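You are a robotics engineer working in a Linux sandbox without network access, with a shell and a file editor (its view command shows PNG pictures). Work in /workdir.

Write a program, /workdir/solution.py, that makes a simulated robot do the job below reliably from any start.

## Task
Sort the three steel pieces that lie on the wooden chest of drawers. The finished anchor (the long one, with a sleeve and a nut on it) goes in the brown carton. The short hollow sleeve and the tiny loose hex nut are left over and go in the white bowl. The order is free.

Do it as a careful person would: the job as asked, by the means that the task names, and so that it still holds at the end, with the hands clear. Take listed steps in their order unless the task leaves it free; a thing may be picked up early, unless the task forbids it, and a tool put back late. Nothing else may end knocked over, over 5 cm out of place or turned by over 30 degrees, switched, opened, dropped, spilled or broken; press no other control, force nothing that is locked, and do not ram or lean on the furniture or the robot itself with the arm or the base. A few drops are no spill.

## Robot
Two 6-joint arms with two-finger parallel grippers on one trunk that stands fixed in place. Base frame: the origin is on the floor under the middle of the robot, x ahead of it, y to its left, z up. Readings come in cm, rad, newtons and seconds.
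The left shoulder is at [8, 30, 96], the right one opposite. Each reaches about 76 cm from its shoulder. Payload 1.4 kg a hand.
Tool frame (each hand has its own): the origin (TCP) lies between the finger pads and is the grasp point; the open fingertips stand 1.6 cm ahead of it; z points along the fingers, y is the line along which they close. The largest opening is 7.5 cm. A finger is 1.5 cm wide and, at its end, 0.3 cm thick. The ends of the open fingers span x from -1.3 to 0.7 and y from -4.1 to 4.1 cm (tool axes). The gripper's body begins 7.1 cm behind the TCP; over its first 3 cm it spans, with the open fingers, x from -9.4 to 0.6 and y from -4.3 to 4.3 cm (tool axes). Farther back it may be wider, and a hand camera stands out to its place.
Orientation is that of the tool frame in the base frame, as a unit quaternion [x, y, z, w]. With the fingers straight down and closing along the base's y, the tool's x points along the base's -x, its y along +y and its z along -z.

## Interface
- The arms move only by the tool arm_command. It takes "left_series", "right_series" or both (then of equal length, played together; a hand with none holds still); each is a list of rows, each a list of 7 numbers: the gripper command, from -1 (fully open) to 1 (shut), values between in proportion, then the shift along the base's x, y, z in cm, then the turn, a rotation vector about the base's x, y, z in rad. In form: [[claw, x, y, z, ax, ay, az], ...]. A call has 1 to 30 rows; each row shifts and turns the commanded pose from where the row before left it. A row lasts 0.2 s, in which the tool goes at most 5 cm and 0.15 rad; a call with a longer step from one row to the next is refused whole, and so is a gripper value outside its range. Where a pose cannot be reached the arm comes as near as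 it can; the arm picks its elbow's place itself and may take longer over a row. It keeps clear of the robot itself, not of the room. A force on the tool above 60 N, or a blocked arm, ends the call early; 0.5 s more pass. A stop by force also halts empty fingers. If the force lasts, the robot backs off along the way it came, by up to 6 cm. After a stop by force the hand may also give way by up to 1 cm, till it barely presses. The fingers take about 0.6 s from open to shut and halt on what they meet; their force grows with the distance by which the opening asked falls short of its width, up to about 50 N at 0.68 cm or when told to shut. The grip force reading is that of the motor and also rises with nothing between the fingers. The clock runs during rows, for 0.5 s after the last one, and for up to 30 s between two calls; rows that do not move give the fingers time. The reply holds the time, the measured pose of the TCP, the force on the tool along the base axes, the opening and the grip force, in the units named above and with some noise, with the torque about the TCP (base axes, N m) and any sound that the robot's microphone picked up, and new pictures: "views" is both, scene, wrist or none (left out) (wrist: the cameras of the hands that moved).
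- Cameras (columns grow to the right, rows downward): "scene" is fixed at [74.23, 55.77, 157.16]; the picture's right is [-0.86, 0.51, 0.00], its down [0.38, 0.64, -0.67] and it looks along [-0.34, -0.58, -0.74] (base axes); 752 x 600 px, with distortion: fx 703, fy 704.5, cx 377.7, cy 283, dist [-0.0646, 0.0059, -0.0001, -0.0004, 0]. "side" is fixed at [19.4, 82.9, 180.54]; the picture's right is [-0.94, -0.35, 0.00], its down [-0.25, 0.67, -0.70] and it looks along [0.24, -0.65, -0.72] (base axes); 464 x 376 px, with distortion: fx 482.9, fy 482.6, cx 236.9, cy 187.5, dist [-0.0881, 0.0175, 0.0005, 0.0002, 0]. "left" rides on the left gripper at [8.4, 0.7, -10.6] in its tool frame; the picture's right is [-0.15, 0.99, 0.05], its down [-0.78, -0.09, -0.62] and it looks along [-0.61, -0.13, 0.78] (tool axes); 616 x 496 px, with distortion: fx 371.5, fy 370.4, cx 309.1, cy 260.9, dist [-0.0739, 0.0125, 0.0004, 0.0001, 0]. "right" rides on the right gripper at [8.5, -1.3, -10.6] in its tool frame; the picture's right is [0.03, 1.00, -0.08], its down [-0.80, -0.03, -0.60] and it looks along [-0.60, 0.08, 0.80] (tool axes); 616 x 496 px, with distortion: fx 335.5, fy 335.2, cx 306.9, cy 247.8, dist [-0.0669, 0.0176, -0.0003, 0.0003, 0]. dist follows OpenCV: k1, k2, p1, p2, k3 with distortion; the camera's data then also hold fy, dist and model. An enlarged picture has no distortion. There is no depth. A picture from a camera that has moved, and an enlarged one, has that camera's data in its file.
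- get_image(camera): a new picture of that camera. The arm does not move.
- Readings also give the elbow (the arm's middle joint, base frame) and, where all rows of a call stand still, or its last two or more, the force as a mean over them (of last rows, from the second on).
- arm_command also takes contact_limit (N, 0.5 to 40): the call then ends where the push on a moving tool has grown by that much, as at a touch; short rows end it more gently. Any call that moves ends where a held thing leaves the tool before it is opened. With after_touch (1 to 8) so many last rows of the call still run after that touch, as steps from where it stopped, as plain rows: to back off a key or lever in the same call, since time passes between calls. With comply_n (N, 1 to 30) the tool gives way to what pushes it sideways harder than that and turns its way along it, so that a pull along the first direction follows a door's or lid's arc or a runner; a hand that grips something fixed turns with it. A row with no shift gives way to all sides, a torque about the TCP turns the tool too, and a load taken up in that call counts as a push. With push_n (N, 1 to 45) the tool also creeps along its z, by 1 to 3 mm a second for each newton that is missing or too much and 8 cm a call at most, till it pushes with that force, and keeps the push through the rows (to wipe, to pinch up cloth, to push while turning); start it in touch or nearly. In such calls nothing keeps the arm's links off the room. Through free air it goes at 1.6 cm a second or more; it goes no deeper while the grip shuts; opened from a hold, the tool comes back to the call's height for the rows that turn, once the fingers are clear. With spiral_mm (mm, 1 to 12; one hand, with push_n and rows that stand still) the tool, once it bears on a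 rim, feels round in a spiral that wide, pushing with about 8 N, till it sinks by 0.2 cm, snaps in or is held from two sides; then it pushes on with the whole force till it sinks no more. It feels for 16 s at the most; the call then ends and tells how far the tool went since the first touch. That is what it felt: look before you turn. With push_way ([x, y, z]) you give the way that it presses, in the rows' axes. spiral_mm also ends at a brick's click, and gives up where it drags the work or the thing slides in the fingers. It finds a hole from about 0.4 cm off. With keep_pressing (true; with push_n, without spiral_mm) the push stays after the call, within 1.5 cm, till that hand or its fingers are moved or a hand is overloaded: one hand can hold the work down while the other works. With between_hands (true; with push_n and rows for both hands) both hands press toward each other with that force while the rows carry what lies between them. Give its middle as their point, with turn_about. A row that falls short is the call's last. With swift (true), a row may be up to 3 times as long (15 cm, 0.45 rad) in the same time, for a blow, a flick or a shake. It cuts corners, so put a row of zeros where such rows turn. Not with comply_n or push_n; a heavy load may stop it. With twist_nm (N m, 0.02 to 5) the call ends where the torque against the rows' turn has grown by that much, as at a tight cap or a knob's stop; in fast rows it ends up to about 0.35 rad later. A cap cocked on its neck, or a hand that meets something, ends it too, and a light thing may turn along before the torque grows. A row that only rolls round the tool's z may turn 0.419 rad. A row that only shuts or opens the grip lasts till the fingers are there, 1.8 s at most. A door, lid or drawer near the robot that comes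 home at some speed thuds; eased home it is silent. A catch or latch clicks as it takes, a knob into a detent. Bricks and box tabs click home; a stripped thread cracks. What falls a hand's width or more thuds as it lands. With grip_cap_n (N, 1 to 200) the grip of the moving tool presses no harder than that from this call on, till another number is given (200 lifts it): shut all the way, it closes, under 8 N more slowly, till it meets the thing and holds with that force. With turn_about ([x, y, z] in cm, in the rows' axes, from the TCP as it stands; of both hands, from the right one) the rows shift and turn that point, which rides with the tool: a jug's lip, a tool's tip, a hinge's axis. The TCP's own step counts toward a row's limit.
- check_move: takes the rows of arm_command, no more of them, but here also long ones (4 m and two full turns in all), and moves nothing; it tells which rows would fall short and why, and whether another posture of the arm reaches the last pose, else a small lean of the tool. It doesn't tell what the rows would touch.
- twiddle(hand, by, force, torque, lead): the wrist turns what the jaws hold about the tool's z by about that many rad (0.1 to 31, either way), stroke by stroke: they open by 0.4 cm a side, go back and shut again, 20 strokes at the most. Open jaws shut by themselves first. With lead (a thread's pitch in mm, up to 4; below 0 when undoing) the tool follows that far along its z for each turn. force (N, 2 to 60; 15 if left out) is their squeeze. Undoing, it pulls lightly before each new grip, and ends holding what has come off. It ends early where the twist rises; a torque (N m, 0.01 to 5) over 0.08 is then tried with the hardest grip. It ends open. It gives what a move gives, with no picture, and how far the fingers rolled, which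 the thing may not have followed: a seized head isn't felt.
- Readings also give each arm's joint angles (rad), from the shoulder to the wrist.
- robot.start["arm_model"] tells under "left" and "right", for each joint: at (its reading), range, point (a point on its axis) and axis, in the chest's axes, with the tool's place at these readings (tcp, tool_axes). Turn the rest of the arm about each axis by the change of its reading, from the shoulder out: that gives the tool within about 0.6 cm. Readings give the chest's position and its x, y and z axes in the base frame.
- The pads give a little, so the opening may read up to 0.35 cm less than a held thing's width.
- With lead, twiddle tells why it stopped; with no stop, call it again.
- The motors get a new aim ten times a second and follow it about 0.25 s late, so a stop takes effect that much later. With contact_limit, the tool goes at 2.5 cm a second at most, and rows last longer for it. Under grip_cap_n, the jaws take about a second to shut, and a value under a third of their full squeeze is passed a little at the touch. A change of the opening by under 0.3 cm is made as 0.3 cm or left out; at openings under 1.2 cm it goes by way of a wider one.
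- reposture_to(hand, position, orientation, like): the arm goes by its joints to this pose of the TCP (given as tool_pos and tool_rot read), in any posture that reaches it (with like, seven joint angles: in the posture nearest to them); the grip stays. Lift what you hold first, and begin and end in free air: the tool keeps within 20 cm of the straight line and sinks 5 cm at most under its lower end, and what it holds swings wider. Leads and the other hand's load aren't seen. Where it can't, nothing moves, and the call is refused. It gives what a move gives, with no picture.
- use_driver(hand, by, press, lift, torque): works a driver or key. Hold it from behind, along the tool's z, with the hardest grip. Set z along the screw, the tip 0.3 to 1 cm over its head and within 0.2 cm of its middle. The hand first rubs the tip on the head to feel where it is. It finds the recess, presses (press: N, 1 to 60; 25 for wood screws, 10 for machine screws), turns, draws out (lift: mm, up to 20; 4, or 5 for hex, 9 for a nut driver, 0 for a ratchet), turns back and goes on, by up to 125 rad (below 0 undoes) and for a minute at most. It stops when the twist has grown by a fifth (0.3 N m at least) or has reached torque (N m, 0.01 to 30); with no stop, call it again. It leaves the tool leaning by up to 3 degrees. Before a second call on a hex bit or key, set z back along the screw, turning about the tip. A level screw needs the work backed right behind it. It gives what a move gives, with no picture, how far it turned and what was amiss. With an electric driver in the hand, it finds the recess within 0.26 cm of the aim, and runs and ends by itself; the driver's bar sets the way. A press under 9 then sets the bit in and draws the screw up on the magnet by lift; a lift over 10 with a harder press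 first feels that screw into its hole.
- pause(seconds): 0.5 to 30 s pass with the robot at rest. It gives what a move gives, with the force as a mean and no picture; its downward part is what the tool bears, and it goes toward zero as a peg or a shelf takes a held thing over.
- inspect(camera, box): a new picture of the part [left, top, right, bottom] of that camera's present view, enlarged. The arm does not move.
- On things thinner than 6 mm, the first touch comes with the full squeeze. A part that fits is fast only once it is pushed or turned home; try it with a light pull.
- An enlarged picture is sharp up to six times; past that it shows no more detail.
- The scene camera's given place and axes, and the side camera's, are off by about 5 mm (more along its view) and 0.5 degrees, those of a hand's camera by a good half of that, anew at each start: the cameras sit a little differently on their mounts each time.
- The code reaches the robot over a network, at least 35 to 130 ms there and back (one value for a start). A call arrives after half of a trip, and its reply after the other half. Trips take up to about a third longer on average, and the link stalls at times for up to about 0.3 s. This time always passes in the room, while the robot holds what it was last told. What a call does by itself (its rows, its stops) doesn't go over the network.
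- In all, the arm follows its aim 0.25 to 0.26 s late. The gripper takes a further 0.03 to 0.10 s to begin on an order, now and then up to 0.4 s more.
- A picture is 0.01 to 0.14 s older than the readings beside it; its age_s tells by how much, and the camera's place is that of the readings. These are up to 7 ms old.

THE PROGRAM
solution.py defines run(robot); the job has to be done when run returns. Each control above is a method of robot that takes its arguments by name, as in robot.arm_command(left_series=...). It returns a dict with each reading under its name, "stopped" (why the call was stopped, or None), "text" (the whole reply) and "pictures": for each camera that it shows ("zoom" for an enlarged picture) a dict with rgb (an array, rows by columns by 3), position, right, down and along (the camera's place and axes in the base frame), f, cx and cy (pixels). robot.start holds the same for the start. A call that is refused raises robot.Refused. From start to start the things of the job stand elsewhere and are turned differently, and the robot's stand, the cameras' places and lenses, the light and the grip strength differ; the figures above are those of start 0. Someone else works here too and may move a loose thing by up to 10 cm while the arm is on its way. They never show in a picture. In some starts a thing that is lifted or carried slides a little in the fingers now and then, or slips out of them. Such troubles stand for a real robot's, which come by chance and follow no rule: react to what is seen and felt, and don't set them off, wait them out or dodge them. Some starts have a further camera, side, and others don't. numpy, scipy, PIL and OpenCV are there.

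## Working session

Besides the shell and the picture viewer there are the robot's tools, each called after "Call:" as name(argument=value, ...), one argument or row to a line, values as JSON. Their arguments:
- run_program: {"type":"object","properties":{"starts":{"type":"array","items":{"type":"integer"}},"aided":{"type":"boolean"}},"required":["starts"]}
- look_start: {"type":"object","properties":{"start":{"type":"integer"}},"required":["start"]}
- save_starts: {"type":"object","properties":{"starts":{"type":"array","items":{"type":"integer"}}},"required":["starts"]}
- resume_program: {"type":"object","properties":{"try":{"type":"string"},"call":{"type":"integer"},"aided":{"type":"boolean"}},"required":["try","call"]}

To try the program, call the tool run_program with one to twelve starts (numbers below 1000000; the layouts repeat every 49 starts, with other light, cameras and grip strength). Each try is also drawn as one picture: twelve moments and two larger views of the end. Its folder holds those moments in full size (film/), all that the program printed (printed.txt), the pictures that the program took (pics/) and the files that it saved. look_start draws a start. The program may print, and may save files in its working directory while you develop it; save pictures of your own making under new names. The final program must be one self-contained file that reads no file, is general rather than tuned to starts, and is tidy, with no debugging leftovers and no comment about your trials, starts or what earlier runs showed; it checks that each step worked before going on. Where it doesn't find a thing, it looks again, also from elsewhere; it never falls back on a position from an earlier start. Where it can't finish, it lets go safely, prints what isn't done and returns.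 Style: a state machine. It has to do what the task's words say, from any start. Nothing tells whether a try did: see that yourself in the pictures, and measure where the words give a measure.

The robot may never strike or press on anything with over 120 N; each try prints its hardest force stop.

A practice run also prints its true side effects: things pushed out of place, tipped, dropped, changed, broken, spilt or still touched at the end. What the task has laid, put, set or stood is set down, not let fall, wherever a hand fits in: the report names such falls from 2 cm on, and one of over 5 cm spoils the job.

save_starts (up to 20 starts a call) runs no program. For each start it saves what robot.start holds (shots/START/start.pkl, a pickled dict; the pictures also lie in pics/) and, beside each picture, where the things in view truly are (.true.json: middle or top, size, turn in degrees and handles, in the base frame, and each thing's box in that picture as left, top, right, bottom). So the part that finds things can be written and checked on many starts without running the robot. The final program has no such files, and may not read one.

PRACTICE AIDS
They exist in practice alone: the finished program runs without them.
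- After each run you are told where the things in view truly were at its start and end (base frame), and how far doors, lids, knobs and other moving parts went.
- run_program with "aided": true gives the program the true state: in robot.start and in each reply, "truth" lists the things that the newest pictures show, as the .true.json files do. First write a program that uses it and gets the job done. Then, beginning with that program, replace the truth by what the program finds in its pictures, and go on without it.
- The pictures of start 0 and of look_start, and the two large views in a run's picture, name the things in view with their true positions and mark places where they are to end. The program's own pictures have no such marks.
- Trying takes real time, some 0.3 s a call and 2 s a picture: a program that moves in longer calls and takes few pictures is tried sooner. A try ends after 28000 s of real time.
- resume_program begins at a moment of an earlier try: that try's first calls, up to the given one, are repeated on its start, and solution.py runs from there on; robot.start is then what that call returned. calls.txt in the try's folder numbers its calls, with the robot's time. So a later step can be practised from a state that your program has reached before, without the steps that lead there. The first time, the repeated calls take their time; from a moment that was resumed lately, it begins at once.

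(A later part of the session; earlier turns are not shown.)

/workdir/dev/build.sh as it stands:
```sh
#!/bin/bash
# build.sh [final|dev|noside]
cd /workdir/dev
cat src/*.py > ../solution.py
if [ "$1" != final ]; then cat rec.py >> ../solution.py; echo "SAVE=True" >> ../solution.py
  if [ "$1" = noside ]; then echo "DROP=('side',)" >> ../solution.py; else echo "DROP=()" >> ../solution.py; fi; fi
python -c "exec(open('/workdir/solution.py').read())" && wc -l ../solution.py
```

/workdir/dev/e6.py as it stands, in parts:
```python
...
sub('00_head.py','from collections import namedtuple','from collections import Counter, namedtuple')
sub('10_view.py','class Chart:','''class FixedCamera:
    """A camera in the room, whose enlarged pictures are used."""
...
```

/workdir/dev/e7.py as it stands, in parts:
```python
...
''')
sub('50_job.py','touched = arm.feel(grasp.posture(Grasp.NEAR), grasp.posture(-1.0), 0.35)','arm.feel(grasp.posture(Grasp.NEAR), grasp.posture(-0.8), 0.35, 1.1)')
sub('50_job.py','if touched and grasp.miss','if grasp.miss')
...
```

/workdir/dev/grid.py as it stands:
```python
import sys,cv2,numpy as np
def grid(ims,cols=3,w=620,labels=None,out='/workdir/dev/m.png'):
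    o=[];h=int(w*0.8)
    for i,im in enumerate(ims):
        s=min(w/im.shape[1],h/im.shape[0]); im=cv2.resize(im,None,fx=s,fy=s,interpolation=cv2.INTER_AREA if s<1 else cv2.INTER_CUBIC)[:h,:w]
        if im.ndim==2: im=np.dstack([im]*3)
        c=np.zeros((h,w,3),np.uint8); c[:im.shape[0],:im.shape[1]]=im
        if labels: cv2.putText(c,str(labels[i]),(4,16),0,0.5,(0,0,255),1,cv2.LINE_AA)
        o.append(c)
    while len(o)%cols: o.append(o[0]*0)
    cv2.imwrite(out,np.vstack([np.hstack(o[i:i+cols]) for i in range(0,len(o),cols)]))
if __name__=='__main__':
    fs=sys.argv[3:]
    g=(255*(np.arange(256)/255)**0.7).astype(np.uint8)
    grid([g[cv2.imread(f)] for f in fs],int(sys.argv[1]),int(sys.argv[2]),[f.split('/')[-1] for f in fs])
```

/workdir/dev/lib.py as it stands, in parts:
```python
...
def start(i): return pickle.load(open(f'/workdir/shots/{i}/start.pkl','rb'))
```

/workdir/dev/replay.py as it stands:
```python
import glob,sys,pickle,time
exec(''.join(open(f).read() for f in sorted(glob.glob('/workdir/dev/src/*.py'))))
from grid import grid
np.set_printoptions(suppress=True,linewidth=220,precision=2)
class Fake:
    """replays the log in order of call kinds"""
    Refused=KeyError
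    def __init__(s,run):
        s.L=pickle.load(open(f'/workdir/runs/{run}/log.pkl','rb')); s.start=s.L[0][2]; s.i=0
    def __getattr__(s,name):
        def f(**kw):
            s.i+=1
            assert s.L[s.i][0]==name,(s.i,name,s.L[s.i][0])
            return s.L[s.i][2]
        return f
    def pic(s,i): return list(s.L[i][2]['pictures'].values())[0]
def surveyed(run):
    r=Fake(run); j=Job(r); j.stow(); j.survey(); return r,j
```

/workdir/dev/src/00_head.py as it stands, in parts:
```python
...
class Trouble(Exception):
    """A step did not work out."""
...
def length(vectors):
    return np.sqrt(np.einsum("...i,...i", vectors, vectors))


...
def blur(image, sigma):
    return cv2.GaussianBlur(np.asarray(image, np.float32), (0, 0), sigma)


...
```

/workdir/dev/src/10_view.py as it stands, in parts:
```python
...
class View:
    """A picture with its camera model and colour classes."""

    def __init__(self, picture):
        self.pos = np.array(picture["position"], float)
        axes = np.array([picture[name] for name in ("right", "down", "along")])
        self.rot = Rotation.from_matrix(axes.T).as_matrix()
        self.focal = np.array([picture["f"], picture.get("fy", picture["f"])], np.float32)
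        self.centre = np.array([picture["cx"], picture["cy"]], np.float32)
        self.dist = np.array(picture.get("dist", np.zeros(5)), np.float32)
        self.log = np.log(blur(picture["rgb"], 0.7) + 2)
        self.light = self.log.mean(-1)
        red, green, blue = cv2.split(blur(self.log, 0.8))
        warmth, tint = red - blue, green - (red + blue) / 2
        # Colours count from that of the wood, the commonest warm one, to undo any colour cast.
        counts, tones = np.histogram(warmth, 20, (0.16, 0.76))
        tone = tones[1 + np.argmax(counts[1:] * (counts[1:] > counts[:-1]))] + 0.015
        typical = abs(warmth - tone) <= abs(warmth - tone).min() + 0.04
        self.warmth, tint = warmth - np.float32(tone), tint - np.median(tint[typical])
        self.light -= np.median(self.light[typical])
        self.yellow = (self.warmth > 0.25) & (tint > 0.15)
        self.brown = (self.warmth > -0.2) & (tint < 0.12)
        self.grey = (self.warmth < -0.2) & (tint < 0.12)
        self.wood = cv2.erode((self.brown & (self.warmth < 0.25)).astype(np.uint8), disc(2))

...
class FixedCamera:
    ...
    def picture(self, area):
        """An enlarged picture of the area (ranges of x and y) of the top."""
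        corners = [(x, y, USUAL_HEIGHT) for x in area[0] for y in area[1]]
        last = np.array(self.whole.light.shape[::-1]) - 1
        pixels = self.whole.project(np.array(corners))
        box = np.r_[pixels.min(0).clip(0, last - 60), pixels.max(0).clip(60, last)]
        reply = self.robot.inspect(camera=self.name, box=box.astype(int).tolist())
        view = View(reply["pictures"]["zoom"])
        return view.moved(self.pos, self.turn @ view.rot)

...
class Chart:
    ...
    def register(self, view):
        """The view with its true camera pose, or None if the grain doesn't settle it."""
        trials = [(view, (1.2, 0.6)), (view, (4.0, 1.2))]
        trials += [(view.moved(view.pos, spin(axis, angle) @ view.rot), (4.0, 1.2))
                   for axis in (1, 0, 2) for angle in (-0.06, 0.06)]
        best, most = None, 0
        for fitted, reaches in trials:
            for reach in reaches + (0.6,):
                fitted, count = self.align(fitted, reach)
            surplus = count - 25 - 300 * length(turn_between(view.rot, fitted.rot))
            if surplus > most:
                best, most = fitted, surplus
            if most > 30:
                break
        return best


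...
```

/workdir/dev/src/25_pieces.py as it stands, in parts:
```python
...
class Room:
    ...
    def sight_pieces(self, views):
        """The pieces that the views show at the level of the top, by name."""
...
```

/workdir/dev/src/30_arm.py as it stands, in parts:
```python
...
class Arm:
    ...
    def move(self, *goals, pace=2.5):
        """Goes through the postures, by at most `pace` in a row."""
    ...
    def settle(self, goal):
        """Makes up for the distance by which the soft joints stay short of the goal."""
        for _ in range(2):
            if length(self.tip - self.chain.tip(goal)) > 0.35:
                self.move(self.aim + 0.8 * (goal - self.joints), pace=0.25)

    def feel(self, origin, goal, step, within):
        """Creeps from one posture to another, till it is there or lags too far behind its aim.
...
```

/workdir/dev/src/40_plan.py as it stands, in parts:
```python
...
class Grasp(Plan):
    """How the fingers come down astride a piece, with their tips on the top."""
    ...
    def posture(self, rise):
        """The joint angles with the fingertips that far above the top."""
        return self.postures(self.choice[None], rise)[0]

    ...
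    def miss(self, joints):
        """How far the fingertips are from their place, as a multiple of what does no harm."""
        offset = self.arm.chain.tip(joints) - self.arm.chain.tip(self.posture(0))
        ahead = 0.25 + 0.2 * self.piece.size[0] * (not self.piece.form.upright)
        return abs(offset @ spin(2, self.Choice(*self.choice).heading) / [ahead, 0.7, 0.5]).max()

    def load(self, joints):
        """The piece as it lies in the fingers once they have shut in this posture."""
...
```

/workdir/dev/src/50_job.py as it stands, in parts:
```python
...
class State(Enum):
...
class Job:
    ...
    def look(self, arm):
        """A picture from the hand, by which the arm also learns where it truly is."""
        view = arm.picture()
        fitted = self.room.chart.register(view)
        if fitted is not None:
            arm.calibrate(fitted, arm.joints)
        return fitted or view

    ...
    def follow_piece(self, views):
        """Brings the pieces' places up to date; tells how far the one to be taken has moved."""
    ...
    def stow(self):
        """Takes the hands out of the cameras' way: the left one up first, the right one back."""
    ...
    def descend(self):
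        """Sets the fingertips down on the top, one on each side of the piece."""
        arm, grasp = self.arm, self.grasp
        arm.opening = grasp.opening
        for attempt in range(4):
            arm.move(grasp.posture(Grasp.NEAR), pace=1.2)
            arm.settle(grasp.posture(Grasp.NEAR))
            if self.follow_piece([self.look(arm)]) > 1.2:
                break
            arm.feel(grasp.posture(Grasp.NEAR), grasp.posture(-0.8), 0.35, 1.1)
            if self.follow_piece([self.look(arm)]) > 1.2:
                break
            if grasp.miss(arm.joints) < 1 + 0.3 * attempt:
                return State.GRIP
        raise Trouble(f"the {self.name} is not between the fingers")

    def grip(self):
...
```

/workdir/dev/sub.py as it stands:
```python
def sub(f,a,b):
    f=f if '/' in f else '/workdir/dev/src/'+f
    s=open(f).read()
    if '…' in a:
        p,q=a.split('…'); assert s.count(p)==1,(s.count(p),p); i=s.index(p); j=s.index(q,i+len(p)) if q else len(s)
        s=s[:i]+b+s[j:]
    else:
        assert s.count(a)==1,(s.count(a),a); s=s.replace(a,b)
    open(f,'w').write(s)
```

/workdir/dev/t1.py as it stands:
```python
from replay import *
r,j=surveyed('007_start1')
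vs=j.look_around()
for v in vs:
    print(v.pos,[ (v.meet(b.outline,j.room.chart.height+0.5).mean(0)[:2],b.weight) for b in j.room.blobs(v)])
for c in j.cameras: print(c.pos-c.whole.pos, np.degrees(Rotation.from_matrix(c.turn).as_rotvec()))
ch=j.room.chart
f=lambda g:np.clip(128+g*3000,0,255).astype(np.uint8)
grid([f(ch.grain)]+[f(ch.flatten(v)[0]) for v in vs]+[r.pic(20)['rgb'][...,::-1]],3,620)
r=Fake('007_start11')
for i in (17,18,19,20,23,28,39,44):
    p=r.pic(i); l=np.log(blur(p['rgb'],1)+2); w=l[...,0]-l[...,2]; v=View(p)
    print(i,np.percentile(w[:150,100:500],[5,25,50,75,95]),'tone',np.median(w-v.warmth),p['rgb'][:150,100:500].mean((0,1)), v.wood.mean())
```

View /workdir/dev/m.png

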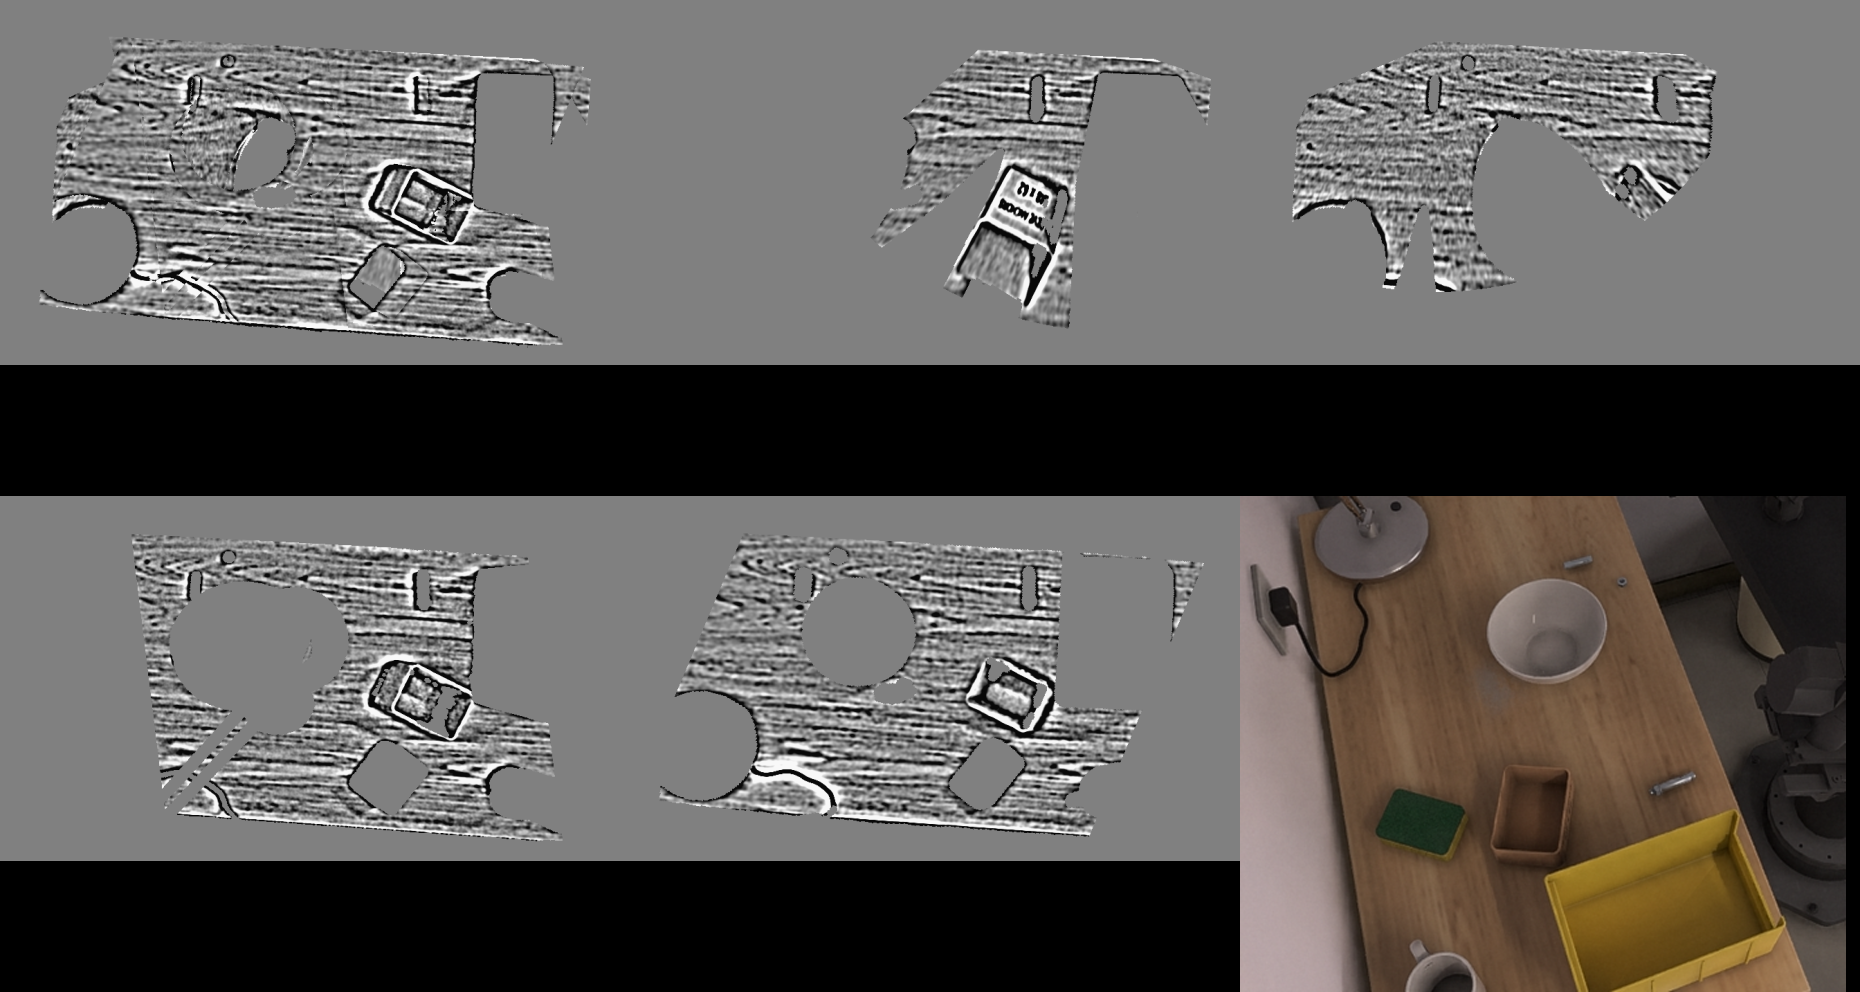

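```bash
cd /workdir/dev && cat > t2.py <<'E'
from replay import *
import os
def wm(p):
    l=blur(np.log(blur(p['rgb'],0.7)+2),0.8); return l[...,0]-l[...,2], l[...,1]-(l[...,0]+l[...,2])/2
rows=[]
for d in sorted(glob.glob('/workdir/shots/*/start.pkl'),key=lambda s:int(s.split('/')[-2])):
    s=pickle.load(open(d,'rb')); o=[]
    for k in ('scene','side','left','right'):
        if k not in s['pictures']: o.append('      -        '); continue
        w,t=wm(s['pictures'][k]); n=np.percentile(w,15)
        c,e=np.histogram(w-n,15,(0.2,0.65)); 
        o.append(f"{n:5.2f} {e[c.argmax()]+0.015:4.2f} {np.median(t[abs(w-n)<0.03]):5.2f}")
    print(d.split('/')[-2].rjust(4),' | '.join(o))
E
python t2.py
```

```text
   0 -0.04 0.57 -0.11 | -0.09 0.54 -0.02 | -0.09 0.45 -0.02 | -0.08 0.39 -0.03
   1  0.01 0.48 -0.03 |  0.08 0.48 -0.03 | -0.01 0.45 -0.03 |  0.01 0.39 -0.03
   2 -0.01 0.48 -0.03 | -0.04 0.45 -0.06 |  0.05 0.39 -0.07 | -0.05 0.42  0.00
   3 -0.07 0.48  0.02 | -0.01 0.51 -0.01 | -0.04 0.42 -0.03 | -0.09 0.45 -0.04
   4 -0.04 0.54 -0.05 | -0.03 0.57 -0.02 |  0.02 0.51 -0.02 | -0.03 0.48 -0.03
   5 -0.10 0.51  0.00 | -0.19 0.48  0.06 |  0.03 0.48 -0.08 | -0.15 0.39 -0.02
   6 -0.02 0.45  0.03 | -0.10 0.48 -0.03 |  0.07 0.39 -0.04 | -0.04 0.42  0.03
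   7 -0.06 0.51  0.00 | -0.19 0.48 -0.07 | -0.07 0.45 -0.04 | -0.21 0.42  0.03
   8 -0.20 0.48 -0.01 | -0.16 0.45 -0.02 |  0.04 0.39  0.01 | -0.06 0.42 -0.04
   9 -0.04 0.45 -0.01 | -0.13 0.48 -0.06 | -0.17 0.42 -0.07 |  0.01 0.39 -0.02
  10 -0.07 0.54 -0.03 | -0.03 0.48 -0.03 | -0.05 0.45 -0.02 | -0.04 0.36 -0.01
  11 -0.08 0.48 -0.06 | -0.03 0.42 -0.05 | -0.10 0.36 -0.00 | -0.28 0.36  0.00
  12 -0.17 0.48 -0.04 | -0.36 0.54 -0.01 | -0.23 0.51 -0.04 | -0.17 0.39  0.05
  13 -0.07 0.54 -0.01 | -0.02 0.45 -0.05 | -0.02 0.39 -0.03 |  0.01 0.45 -0.05
  14 -0.17 0.51 -0.02 | -0.25 0.51  0.00 | -0.07 0.45 -0.09 | -0.13 0.42 -0.02
  15 -0.12 0.54 -0.05 | -0.19 0.45 -0.10 | -0.03 0.42 -0.05 | -0.14 0.48 -0.07
  16 -0.11 0.51 -0.05 | -0.17 0.45 -0.00 | -0.11 0.42 -0.05 | -0.09 0.42  0.05
  17 -0.05 0.51  0.01 | -0.28 0.51  0.02 | -0.11 0.51 -0.03 | -0.04 0.42 -0.01
  18 -0.17 0.45  0.02 | -0.11 0.45  0.03 | -0.07 0.45  0.04 | -0.11 0.45 -0.07
  19 -0.07 0.48 -0.10 | -0.10 0.51 -0.01 | -0.30 0.51  0.05 |  0.09 0.42 -0.00
  20 -0.09 0.51 -0.04 | -0.05 0.48 -0.04 | -0.01 0.42  0.01 | -0.05 0.39 -0.06
  21 -0.09 0.51  0.01 | -0.02 0.45 -0.05 | -0.11 0.45 -0.10 | -0.05 0.45 -0.07
  22 -0.13 0.48 -0.06 | -0.12 0.48 -0.05 | -0.13 0.42 -0.01 | -0.11 0.45 -0.09
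  23 -0.01 0.48 -0.02 | -0.15 0.42  0.04 |  0.09 0.48 -0.06 |  0.03 0.39  0.01
  24 -0.16 0.54 -0.01 | -0.07 0.54 -0.04 | -0.11 0.48 -0.04 | -0.06 0.39  0.03
  25 -0.07 0.45 -0.07 | -0.19 0.45 -0.06 |  0.05 0.39 -0.09 | -0.02 0.39 -0.01
  26 -0.06 0.42 -0.03 | -0.01 0.54 -0.06 |  0.01 0.45  0.04 |  0.02 0.45  0.03
  27 -0.11 0.54  0.03 | -0.19 0.51  0.02 | -0.07 0.54 -0.00 | -0.10 0.42  0.02
  28  0.02 0.48 -0.01 |  0.05 0.48  0.04 | -0.07 0.48 -0.02 |  0.03 0.39  0.03
  29  0.04 0.45 -0.10 | -0.04 0.45 -0.07 |  0.04 0.39 -0.03 |  0.00 0.39  0.01
  30 -0.11 0.51  0.04 |  0.02 0.51  0.01 |  0.11 0.42 -0.01 |  0.08 0.39  0.04
  31 -0.16 0.51 -0.04 | -0.08 0.51 -0.03 | -0.17 0.42 -0.02 | -0.17 0.42 -0.05
  32 -0.14 0.45  0.00 | -0.14 0.48  0.08 | -0.13 0.45  0.02 | -0.19 0.39 -0.02
  33 -0.11 0.45 -0.01 | -0.07 0.60 -0.03 | -0.08 0.51 -0.03 | -0.07 0.45  0.04
  34 -0.10 0.45  0.02 | -0.16 0.45 -0.03 | -0.01 0.48 -0.00 | -0.17 0.39  0.00
  35 -0.01 0.48  0.04 | -0.06 0.42 -0.01 |  0.02 0.42 -0.04 |  0.06 0.42  0.03
  36 -0.05 0.51 -0.02 | -0.04 0.48 -0.03 | -0.01 0.45  0.03 | -0.10 0.48 -0.07
```

```bash
cd /workdir/dev && cat > e.py <<'E'
from sub import sub
sub('10_view.py','''    """A picture with its camera model and colour classes."""

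    def __init__(self, picture):''','''    """A picture with its camera model and colour classes. `cast` is the warmth of grey things."""

    def __init__(self, picture, cast=None):''')
sub('10_view.py','''        # Colours count from that of the wood, the commonest warm one, to undo any colour cast.
        counts, tones = np.histogram(warmth, 20, (0.16, 0.76))
''','''        # Colours count from that of the wood, which is the commonest warm one.
        self.cast = np.percentile(warmth, 15) if cast is None else cast
        counts, tones = np.histogram(warmth, 16, (self.cast + 0.22, self.cast + 0.7))
''')
sub('10_view.py','View(reply["pictures"]["zoom"])','View(reply["pictures"]["zoom"], self.whole.cast)')
sub('10_view.py','''        for fitted, reaches in trials:
''','''        for fitted, reaches in trials:
            if most > 30 and fitted is not view:
                break
''')
sub('10_view.py','''            if most > 30:
                break
        return best''','''        return best''')
sub('50_job.py','''        for attempt in range(4):
            arm.move(grasp.posture(Grasp.NEAR), pace=1.2)…        raise Trouble(f"the {self.name} is not between''','''        for attempt in range(4):
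            arm.move(grasp.posture(Grasp.NEAR), pace=1.2)
            arm.settle(grasp.posture(Grasp.NEAR))
            moved = self.follow_piece([self.look(arm)])
            if moved < 0.8:
                arm.feel(grasp.posture(Grasp.NEAR), grasp.posture(-0.8), 0.35, 1.1)
                moved = self.follow_piece([self.look(arm)])
                if grasp.miss(arm.joints) < 1 + 0.3 * attempt:
                    return State.GRIP
            if moved > 2:
                break
''')
E
python e.py && python t1.py && ./build.sh dev; rm -f ../runs/00[346]*/log.pkl
```

```text
[ 19.92  28.07 118.12] [(array([45.09, 13.47]), 1.0)]
[ 19.3  -26.58 118.41] [(array([ 39.03, -20.96]), 1.0), (array([ 44.2, -27. ]), 1.0), (array([45.  , 14.09]), 1.0)]
[ 45.2  -60.31 182.54] [(array([44.67, 13.87]), 1.0), (array([78.53,  8.62]), 1.0), (array([ 39.14, -20.98]), 1.0)]
[ 65.26  59.95 211.46] [(array([ 43.94, -27.28]), 1.0), (array([ 52.42, -16.61]), 0.3), (array([ 39.13, -20.9 ]), 1.0), (array([44.82, 13.64]), 1.0), (array([78.61,  5.26]), 1.0)]
[ 0.01  0.   -0.03] [ 0.   -0.   -0.01]
[1.39 1.28 0.58] [ 0.16  0.39 -0.3 ]
17 [0.26 0.3  0.32 0.35 0.44] tone 0.31038553 [137.71 119.98  97.99] 0.3800501413908672
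18 [0.05 0.08 0.1  0.11 0.14] tone 0.10036424 [138.33 134.93 126.01] 0.4154567710515291
19 [-0.05 -0.03  0.33  0.37  0.4 ] tone 0.40399206 [127.91 111.32 103.6 ] 0.48351863034134906
20 [-0.11 -0.05 -0.02  0.35  0.39] tone 0.39226562 [108.16  96.77  94.36] 0.3284879764065336
23 [0.05 0.07 0.08 0.09 0.13] tone 0.07531921 [156.2  152.98 144.46] 0.5852992773355676
28 [0.05 0.07 0.09 0.1  0.14] tone 0.0914155 [156.83 153.14 143.74] 0.6492786447423544
39 [-0.12  0.08  0.1   0.11  0.13] tone 0.105565906 [136.01 133.   125.88] 0.48449282572266444
44 [-0.18  0.08  0.09  0.1   0.11] tone 0.09594349 [138.18 136.04 128.9 ] 0.5498239160033515
1443 ../solution.py
```

```bash
cd /workdir/dev && cat > e.py <<'E'
from sub import sub
sub('50_job.py','''        """Brings the pieces' places up to date; tells how far the one to be taken has moved."""…    def stow(''','''        """Updates the places of the pieces in sight; tells how far the one to be taken moved."""
        seen, pieces = self.room.sight_pieces(views), self.room.pieces
        pieces.update({name: seen[name] for name in pieces if name in seen})
        before, self.grasp.piece = self.grasp.piece, pieces[self.name]
        return length(self.grasp.piece.centre - before.centre)

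''')
E
python e.py && ./build.sh dev
```

```text
1441 ../solution.py
```

Call:
run_program(
  starts=[1,11,51,53,54,55,57,58,59,61,63,64],
  aided=true,
)

```text
start 1: the program ran to its end; ended at 213 s after 168 calls; force stops 0; side effects: none; picture: runs/008_start1/film.png
truly, at the start (base frame, cm): finished anchor middle [44.4, 12.7, 92.5], turned -94.0 degrees; packing carton middle [63.2, 10.7, 94.5], turned -116.0 degrees; anchor sleeve middle [43.9, -27.6, 92.4], turned -94.0 degrees; cereal bowl middle [52.8, -13.6, 95.5], turned 66.0 degrees; hex nut middle [38.7, -21.6, 92.1], turned -102.0 degrees; parts bin middle [52.7, 30.1, 98.1], turned -92.0 degrees; desk lamp middle [62.7, -40.5, 115.9], turned -114.0 degrees
truly, at the end (base frame, cm): finished anchor middle [63.4, 10.7, 92.9], turned -92.0 degrees; packing carton middle [63.1, 10.4, 94.5], turned -116.0 degrees; anchor sleeve middle [47.3, -14.2, 93.9], turned -66.0 degrees; cereal bowl middle [47.2, -14.4, 95.5], turned 66.0 degrees; parts bin middle [52.7, 30.1, 98.1], turned -92.0 degrees; desk lamp middle [62.7, -40.5, 115.9], turned -114.0 degrees; top chest drawer middle [53.7, -4.9, 78.1], slid to 0.0 (shut 0.0, open 39.4)
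truly, parts that move: top chest drawer slides from 0 (shut) to 394 (open) mm: 0 at the start, 0 to 0 on the way, 0 at the end; desk lamp switch slides from 0 (shut) to 2 (open) mm: -0 at the start, -0 to -0 on the way, -0 at the end; second chest drawer slides from 0 (shut) to 394 (open) mm: 0 at the start, 0 to 0 on the way, 0 at the end
Done: the anchor is in the carton, the sleeve and the nut are in the bowl.
cpu 53

start 11: the program ran to its end; ended at 226 s after 166 calls; force stops 0; side effects: none; picture: runs/008_start11/film.png
truly, at the start (base frame, cm): finished anchor middle [52.7, 19.2, 89.5], turned -95.0 degrees; packing carton middle [61.9, 14.0, 91.6], turned 66.0 degrees; anchor sleeve middle [51.2, -19.9, 89.4], turned -95.0 degrees; cereal bowl middle [65.9, -4.6, 92.4], turned -3.0 degrees; hex nut middle [46.6, -18.4, 89.1], turned 51.0 degrees; parts bin middle [67.0, 32.8, 95.2], turned -129.0 degrees; top chest drawer middle [61.3, 1.8, 75.5], slid to 0.0 (shut 0.0, open 38.4); desk lamp switch middle [73.8, -40.5, 91.1], slid to -0.0 (shut 0.0, open 0.2); desk lamp middle [69.1, -33.0, 112.3], turned -115.0 degrees
truly, at the end (base frame, cm): finished anchor middle [62.3, 14.5, 89.9], turned -94.0 degrees; packing carton middle [61.8, 14.0, 91.6], turned 67.0 degrees; anchor sleeve middle [66.4, -5.6, 90.2], turned -72.0 degrees; cereal bowl middle [65.9, -4.6, 92.4], turned -3.0 degrees; hex nut middle [66.5, -3.8, 90.0], turned 69.0 degrees; parts bin middle [67.0, 32.8, 95.2], turned -129.0 degrees
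truly, parts that move: top chest drawer slides from 0 (shut) to 384 (open) mm: 0 at the start, 0 to 0 on the way, 0 at the end; desk lamp switch slides from 0 (shut) to 2 (open) mm: -0 at the start, -0 to -0 on the way, -0 at the end; second chest drawer slides from 0 (shut) to 384 (open) mm: 0 at the start, 0 to 0 on the way, 0 at the end
Done: the anchor is in the carton, the sleeve and the nut are in the bowl.
cpu 54

start 51: the program ran to its end; ended at 216 s after 168 calls; force stops 0; side effects: none; picture: runs/008_start51/film.png
truly, at the start (base frame, cm): finished anchor middle [50.6, 20.4, 84.9], turned -86.0 degrees; packing carton middle [68.9, 21.3, 86.7], turned 50.0 degrees; anchor sleeve middle [55.1, -16.2, 84.8], turned -86.0 degrees; cereal bowl middle [66.2, 1.2, 87.6], turned -110.0 degrees; hex nut middle [48.5, -10.3, 84.5], turned -89.0 degrees; parts bin middle [59.4, 38.5, 89.9], turned -79.0 degrees; top chest drawer middle [61.3, 5.5, 71.7], slid to 0.0 (shut 0.0, open 36.1); desk lamp middle [73.8, -25.7, 106.3], turned -106.0 degrees; desk lamp switch middle [79.2, -32.0, 86.4], slid to -0.0 (shut 0.0, open 0.2); mug middle [80.3, 37.2, 89.1], turned -104.0 degrees
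truly, at the end (base frame, cm): finished anchor middle [69.7, 21.4, 85.3], turned -96.0 degrees; packing carton middle [68.6, 20.9, 86.7], turned 53.0 degrees; anchor sleeve middle [66.5, -0.8, 85.6], turned -62.0 degrees; cereal bowl middle [65.6, -0.1, 87.6], turned -107.0 degrees; hex nut middle [67.2, 1.1, 85.3], turned -92.0 degrees; parts bin middle [59.4, 38.5, 89.9], turned -79.0 degrees
truly, parts that move: top chest drawer slides from 0 (shut) to 361 (open) mm: 0 at the start, 0 to 0 on the way, 0 at the end; desk lamp switch slides from 0 (shut) to 2 (open) mm: -0 at the start, -0 to -0 on the way, -0 at the end; second chest drawer slides from 0 (shut) to 361 (open) mm: 0 at the start, 0 to 0 on the way, 0 at the end
Done: the anchor is in the carton, the sleeve and the nut are in the bowl.
cpu 58

start 53: the program ran to its end; ended at 222 s after 165 calls; force stops 0; side effects: none; picture: runs/008_start53/film.png
truly, at the start (base frame, cm): finished anchor middle [50.0, 12.0, 92.0], turned -94.0 degrees; packing carton middle [61.6, 6.1, 94.0], turned 67.0 degrees; anchor sleeve middle [49.3, -28.0, 91.9], turned -94.0 degrees; cereal bowl middle [65.2, -14.3, 95.0], turned -1.0 degrees; hex nut middle [43.5, -23.3, 91.6], turned -98.0 degrees; parts bin middle [67.1, 31.5, 97.8], turned -94.0 degrees; top chest drawer middle [59.2, -5.5, 77.7], slid to 0.0 (shut 0.0, open 39.3)
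truly, at the end (base frame, cm): finished anchor middle [62.5, 6.0, 92.4], turned -44.0 degrees; packing carton middle [61.3, 6.1, 94.0], turned 66.0 degrees; anchor sleeve middle [66.2, -13.6, 92.8], turned 102.0 degrees; cereal bowl middle [65.3, -14.4, 95.0], turned -1.0 degrees; hex nut middle [67.1, -14.7, 92.5], turned -105.0 degrees; parts bin middle [67.1, 31.5, 97.8], turned -94.0 degrees
truly, parts that move: top chest drawer slides from 0 (shut) to 393 (open) mm: 0 at the start, 0 to 0 on the way, 0 at the end; desk lamp switch slides from 0 (shut) to 2 (open) mm: -0 at the start, -0 to -0 on the way, -0 at the end; second chest drawer slides from 0 (shut) to 393 (open) mm: 0 at the start, 0 to 0 on the way, 0 at the end
Done: the anchor is in the carton, the sleeve and the nut are in the bowl.
cpu 53

start 54: the program ran to its end; ended at 218 s after 167 calls; force stops 0; side effects: none; picture: runs/008_start54/film.png
truly, at the start (base frame, cm): finished anchor middle [47.1, 10.1, 84.6], turned -93.0 degrees; packing carton middle [65.0, 4.7, 86.6], turned -132.0 degrees; anchor sleeve middle [47.1, -26.9, 84.5], turned -93.0 degrees; cereal bowl middle [53.2, -7.7, 87.5], turned -21.0 degrees; hex nut middle [43.0, -23.8, 84.3], turned -53.0 degrees; parts bin middle [60.3, 25.1, 89.6], turned -70.0 degrees; desk lamp middle [64.5, -38.6, 106.2], turned -113.0 degrees; desk lamp switch middle [69.2, -45.6, 86.1], slid to -0.0 (shut 0.0, open 0.2); top chest drawer middle [56.0, -5.9, 71.4], slid to 0.0 (shut 0.0, open 36.3); desk lamp cord middle [81.5, -24.4, 87.8]; second chest drawer middle [55.9, -5.9, 54.0], slid to 0.0 (shut 0.0, open 36.3)
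truly, at the end (base frame, cm): finished anchor middle [64.7, 5.7, 85.0], turned -102.0 degrees; packing carton middle [64.4, 5.0, 86.6], turned -127.0 degrees; anchor sleeve middle [53.7, -7.9, 85.9], turned -64.0 degrees; cereal bowl middle [53.2, -7.7, 87.5], turned -21.0 degrees; parts bin middle [60.3, 25.1, 89.6], turned -70.0 degrees; desk lamp middle [64.5, -38.6, 106.2], turned -113.0 degrees
truly, parts that move: desk lamp switch slides from 0 (shut) to 2 (open) mm: -0 at the start, -0 to -0 on the way, -0 at the end; top chest drawer slides from 0 (shut) to 363 (open) mm: 0 at the start, 0 to 0 on the way, 0 at the end; second chest drawer slides from 0 (shut) to 363 (open) mm: 0 at the start, 0 to 0 on the way, 0 at the end
Done: the anchor is in the carton, the sleeve and the nut are in the bowl.
cpu 50

start 55: the program ran to its end; ended at 216 s after 167 calls; force stops 0; side effects: none; picture: runs/008_start55/film.png
truly, at the start (base frame, cm): finished anchor middle [45.3, 14.5, 84.0], turned -85.0 degrees; packing carton middle [55.9, 17.4, 85.9], turned 129.0 degrees; anchor sleeve middle [50.3, -22.0, 83.9], turned -85.0 degrees; cereal bowl middle [59.6, -6.0, 86.8], turned -131.0 degrees; hex nut middle [43.8, -19.0, 83.6], turned -53.0 degrees; parts bin middle [55.4, 33.8, 89.8], turned -85.0 degrees; desk lamp middle [69.0, -31.2, 105.4], turned -105.0 degrees; desk lamp switch middle [74.6, -37.4, 85.4], slid to -0.0 (shut 0.0, open 0.2); top chest drawer middle [56.1, -0.2, 70.8], slid to 0.0 (shut 0.0, open 36.1)
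truly, at the end (base frame, cm): finished anchor middle [56.5, 17.3, 84.4], turned -109.0 degrees; packing carton middle [55.9, 17.4, 85.9], turned 129.0 degrees; anchor sleeve middle [60.8, -6.4, 84.7], turned -67.0 degrees; cereal bowl middle [59.6, -6.0, 86.8], turned -131.0 degrees; hex nut middle [59.5, -5.2, 84.4], turned -38.0 degrees; parts bin middle [55.4, 33.8, 89.8], turned -85.0 degrees
truly, parts that move: desk lamp switch slides from 0 (shut) to 2 (open) mm: -0 at the start, -0 to -0 on the way, -0 at the end; top chest drawer slides from 0 (shut) to 361 (open) mm: 0 at the start, 0 to 0 on the way, 0 at the end; second chest drawer slides from 0 (shut) to 361 (open) mm: 0 at the start, 0 to 0 on the way, 0 at the end
Done: the anchor is in the carton, the sleeve and the nut are in the bowl.
cpu 50

start 57: the program ran to its end; ended at 224 s after 162 calls; force stops 0; side effects: none; picture: runs/008_start57/film.png
truly, at the start (base frame, cm): finished anchor middle [48.5, 16.2, 81.9], turned -84.0 degrees; packing carton middle [61.5, 21.7, 83.8], turned 0.0 degrees; anchor sleeve middle [54.1, -19.2, 81.8], turned -84.0 degrees; cereal bowl middle [63.3, -3.5, 84.7], turned -102.0 degrees; hex nut middle [50.0, -9.7, 81.6], turned 93.0 degrees; parts bin middle [57.9, 35.2, 87.3], turned -84.0 degrees; desk lamp middle [72.6, -27.7, 102.8], turned -104.0 degrees; desk lamp switch middle [78.1, -33.6, 83.4], slid to -0.0 (shut 0.0, open 0.2); top chest drawer middle [59.3, 2.2, 69.1], slid to 0.0 (shut 0.0, open 35.1); mug middle [79.2, 32.6, 86.0], turned -115.0 degrees; sponge middle [76.5, 14.4, 82.8]
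truly, at the end (base frame, cm): finished anchor middle [61.1, 21.9, 82.3], turned -89.0 degrees; packing carton middle [61.6, 21.7, 83.8], turned 0.0 degrees; anchor sleeve middle [63.6, -4.4, 82.6], turned -71.0 degrees; cereal bowl middle [63.3, -3.5, 84.7], turned -102.0 degrees; hex nut middle [64.3, -2.7, 82.4], turned 84.0 degrees; parts bin middle [57.9, 35.2, 87.3], turned -84.0 degrees
truly, parts that move: desk lamp switch slides from 0 (shut) to 2 (open) mm: -0 at the start, -0 to -0 on the way, -0 at the end; top chest drawer slides from 0 (shut) to 351 (open) mm: 0 at the start, 0 to 0 on the way, 0 at the end; second chest drawer slides from 0 (shut) to 351 (open) mm: 0 at the start, 0 to 0 on the way, 0 at the end
Done: the anchor is in the carton, the sleeve and the nut are in the bowl.
cpu 52

start 58: the program ran to its end; ended at 210 s after 160 calls; force stops 0; side effects: none; picture: runs/008_start58/film.png
truly, at the start (base frame, cm): finished anchor middle [42.2, 17.8, 83.6], turned -86.0 degrees; packing carton middle [59.4, 16.3, 85.5], turned -139.0 degrees; anchor sleeve middle [46.4, -18.4, 83.5], turned -86.0 degrees; cereal bowl middle [52.6, -5.1, 86.0], turned 62.0 degrees; hex nut middle [39.7, -13.7, 83.2], turned -58.0 degrees; parts bin middle [54.1, 36.6, 89.0], turned -94.0 degrees; desk lamp middle [64.8, -27.9, 104.8], turned -106.0 degrees; desk lamp switch middle [70.1, -34.2, 85.0], slid to -0.0 (shut 0.0, open 0.2); top chest drawer middle [52.6, 3.1, 70.5], slid to 0.0 (shut 0.0, open 35.8); sponge middle [73.5, 23.5, 84.5]; desk lamp cord middle [79.7, -12.0, 86.7]
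truly, at the end (base frame, cm): finished anchor middle [60.0, 16.2, 83.9], turned -65.0 degrees; packing carton middle [59.4, 16.7, 85.5], turned -139.0 degrees; anchor sleeve middle [53.7, -4.7, 84.8], turned -64.0 degrees; cereal bowl middle [53.0, -4.9, 86.0], turned 62.0 degrees; hex nut middle [53.7, -4.6, 83.9], turned -51.0 degrees; parts bin middle [54.1, 36.6, 89.0], turned -94.0 degrees; desk lamp middle [64.8, -27.9, 104.8], turned -106.0 degrees
truly, parts that move: desk lamp switch slides from 0 (shut) to 2 (open) mm: -0 at the start, -0 to -0 on the way, -0 at the end; top chest drawer slides from 0 (shut) to 358 (open) mm: 0 at the start, 0 to 0 on the way, 0 at the end; second chest drawer slides from 0 (shut) to 358 (open) mm: 0 at the start, 0 to 0 on the way, 0 at the end
Done: the anchor is in the carton, the sleeve and the nut are in the bowl.
cpu 50

start 59: the program ran to its end; ended at 219 s after 162 calls; force stops 0; side effects: none; picture: runs/008_start59/film.png
truly, at the start (base frame, cm): finished anchor middle [48.1, 11.3, 82.8], turned -91.0 degrees; packing carton middle [64.5, 11.8, 84.8], turned -88.0 degrees; anchor sleeve middle [49.5, -25.0, 82.7], turned -91.0 degrees; cereal bowl middle [64.1, -10.7, 85.3], turned 115.0 degrees; hex nut middle [44.0, -22.9, 82.5], turned -73.0 degrees; parts bin middle [61.5, 30.1, 88.4], turned -93.0 degrees; desk lamp middle [67.0, -35.8, 103.9], turned -111.0 degrees; desk lamp switch middle [71.9, -42.4, 84.3], slid to -0.0 (shut 0.0, open 0.2); top chest drawer middle [57.3, -4.1, 69.8], slid to 0.0 (shut 0.0, open 35.6); sponge middle [77.0, 16.1, 83.7]; mug middle [79.9, 30.7, 86.8], turned -134.0 degrees; desk lamp cord middle [83.1, -21.1, 85.9]
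truly, at the end (base frame, cm): finished anchor middle [64.3, 11.1, 83.2], turned -117.0 degrees; packing carton middle [64.5, 11.8, 84.8], turned -88.0 degrees; anchor sleeve middle [65.0, -10.4, 84.0], turned -70.0 degrees; cereal bowl middle [64.4, -10.6, 85.3], turned 115.0 degrees; hex nut middle [65.0, -10.2, 83.2], turned -62.0 degrees; parts bin middle [61.5, 30.1, 88.4], turned -93.0 degrees
truly, parts that move: desk lamp switch slides from 0 (shut) to 2 (open) mm: -0 at the start, -0 to -0 on the way, -0 at the end; top chest drawer slides from 0 (shut) to 356 (open) mm: 0 at the start, 0 to 0 on the way, 0 at the end; second chest drawer slides from 0 (shut) to 356 (open) mm: 0 at the start, 0 to 0 on the way, 0 at the end
Done: the anchor is in the carton, the sleeve and the nut are in the bowl.
cpu 52

start 61: the program ran to its end; ended at 242 s after 184 calls; force stops 0; side effects: none; picture: runs/008_start61/film.png
truly, at the start (base frame, cm): finished anchor middle [43.1, 13.7, 81.8], turned -87.0 degrees; packing carton middle [62.8, 12.1, 83.7], turned 9.0 degrees; anchor sleeve middle [47.1, -22.1, 81.7], turned -87.0 degrees; cereal bowl middle [55.8, -5.9, 84.6], turned 65.0 degrees; hex nut middle [41.2, -16.0, 81.4], turned 150.0 degrees; parts bin middle [51.3, 30.8, 87.1], turned -74.0 degrees; desk lamp middle [65.3, -31.6, 102.8], turned -107.0 degrees; desk lamp switch middle [70.5, -37.8, 83.2], slid to -0.0 (shut 0.0, open 0.2); top chest drawer middle [53.4, -0.9, 68.9], slid to 0.0 (shut 0.0, open 35.3); mug middle [75.3, 28.1, 85.5], turned -48.0 degrees
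truly, at the end (base frame, cm): finished anchor middle [64.6, 14.1, 82.2], turned -101.0 degrees; packing carton middle [62.6, 12.8, 83.7], turned 6.0 degrees; anchor sleeve middle [56.3, -5.5, 83.1], turned -64.0 degrees; cereal bowl middle [55.8, -5.9, 84.6], turned 65.0 degrees; hex nut middle [56.3, -5.7, 82.2], turned 155.0 degrees; parts bin middle [51.3, 30.8, 87.1], turned -74.0 degrees; desk lamp middle [65.3, -31.6, 102.8], turned -107.0 degrees
truly, parts that move: desk lamp switch slides from 0 (shut) to 2 (open) mm: -0 at the start, -0 to -0 on the way, -0 at the end; top chest drawer slides from 0 (shut) to 353 (open) mm: 0 at the start, 0 to 0 on the way, 0 at the end; second chest drawer slides from 0 (shut) to 353 (open) mm: 0 at the start, 0 to 0 on the way, 0 at the end
Done: the anchor is in the carton, the sleeve and the nut are in the bowl.
cpu 50

start 63: the program ran to its end; ended at 212 s after 162 calls; force stops 0; side effects: none; picture: runs/008_start63/film.png
truly, at the start (base frame, cm): finished anchor middle [47.7, 6.7, 83.1], turned -93.0 degrees; packing carton middle [61.2, 1.5, 85.0], turned -110.0 degrees; anchor sleeve middle [47.9, -29.4, 83.0], turned -93.0 degrees; cereal bowl middle [61.4, -17.1, 85.8], turned 93.0 degrees; hex nut middle [42.5, -22.5, 82.7], turned 36.0 degrees; parts bin middle [58.2, 24.6, 88.0], turned -92.0 degrees; desk lamp middle [64.9, -40.7, 104.1], turned -113.0 degrees; top chest drawer middle [56.4, -8.9, 70.2], slid to 0.0 (shut 0.0, open 35.4); desk lamp switch middle [69.5, -47.4, 84.5], slid to -0.0 (shut 0.0, open 0.2); mug middle [77.9, 23.0, 86.6], turned -112.0 degrees; sponge middle [73.0, 6.4, 84.0]; desk lamp cord middle [81.3, -26.7, 86.1]; second chest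 drawer middle [56.3, -8.9, 53.3], slid to 0.0 (shut 0.0, open 35.4)
truly, at the end (base frame, cm): finished anchor middle [61.7, 1.6, 83.5], turned 150.0 degrees; packing carton middle [61.2, 1.4, 85.0], turned -110.0 degrees; anchor sleeve middle [62.6, -16.8, 84.3], turned -83.0 degrees; cereal bowl middle [61.4, -17.1, 85.8], turned 93.0 degrees; hex nut middle [62.3, -16.8, 83.5], turned 36.0 degrees; parts bin middle [58.2, 24.6, 88.0], turned -92.0 degrees
truly, parts that move: top chest drawer slides from 0 (shut) to 354 (open) mm: 0 at the start, 0 to 0 on the way, 0 at the end; desk lamp switch slides from 0 (shut) to 2 (open) mm: -0 at the start, -0 to -0 on the way, -0 at the end; second chest drawer slides from 0 (shut) to 354 (open) mm: 0 at the start, 0 to 0 on the way, 0 at the end
Done: the anchor is in the carton, the sleeve and the nut are in the bowl.
cpu 50

start 64: the program ran to its end; ended at 213 s after 165 calls; force stops 0; side effects: none; picture: runs/008_start64/film.png
truly, at the start (base frame, cm): finished anchor middle [47.0, 15.6, 92.1], turned -88.0 degrees; packing carton middle [61.3, 16.5, 94.2], turned 102.0 degrees; anchor sleeve middle [50.5, -25.1, 92.0], turned -88.0 degrees; cereal bowl middle [66.9, -5.1, 94.8], turned 162.0 degrees; hex nut middle [45.0, -18.2, 91.7], turned -66.0 degrees; parts bin middle [57.2, 37.1, 98.1], turned -94.0 degrees; top chest drawer middle [58.2, -1.2, 77.5], slid to 0.0 (shut 0.0, open 40.0)
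truly, at the end (base frame, cm): finished anchor middle [61.7, 16.1, 92.5], turned -119.0 degrees; packing carton middle [61.5, 16.4, 94.2], turned 102.0 degrees; anchor sleeve middle [65.8, -5.5, 93.2], turned -77.0 degrees; cereal bowl middle [67.2, -5.0, 94.8], turned 162.0 degrees; hex nut middle [68.0, -4.2, 92.5], turned -60.0 degrees; parts bin middle [57.2, 37.1, 98.1], turned -94.0 degrees
truly, parts that move: top chest drawer slides from 0 (shut) to 400 (open) mm: 0 at the start, 0 to 0 on the way, 0 at the end; desk lamp switch slides from 0 (shut) to 2 (open) mm: -0 at the start, -0 to -0 on the way, -0 at the end; second chest drawer slides from 0 (shut) to 400 (open) mm: 0 at the start, 0 to 0 on the way, 0 at the end
Done: the anchor is in the carton, the sleeve and the nut are in the bowl.
cpu 52
```

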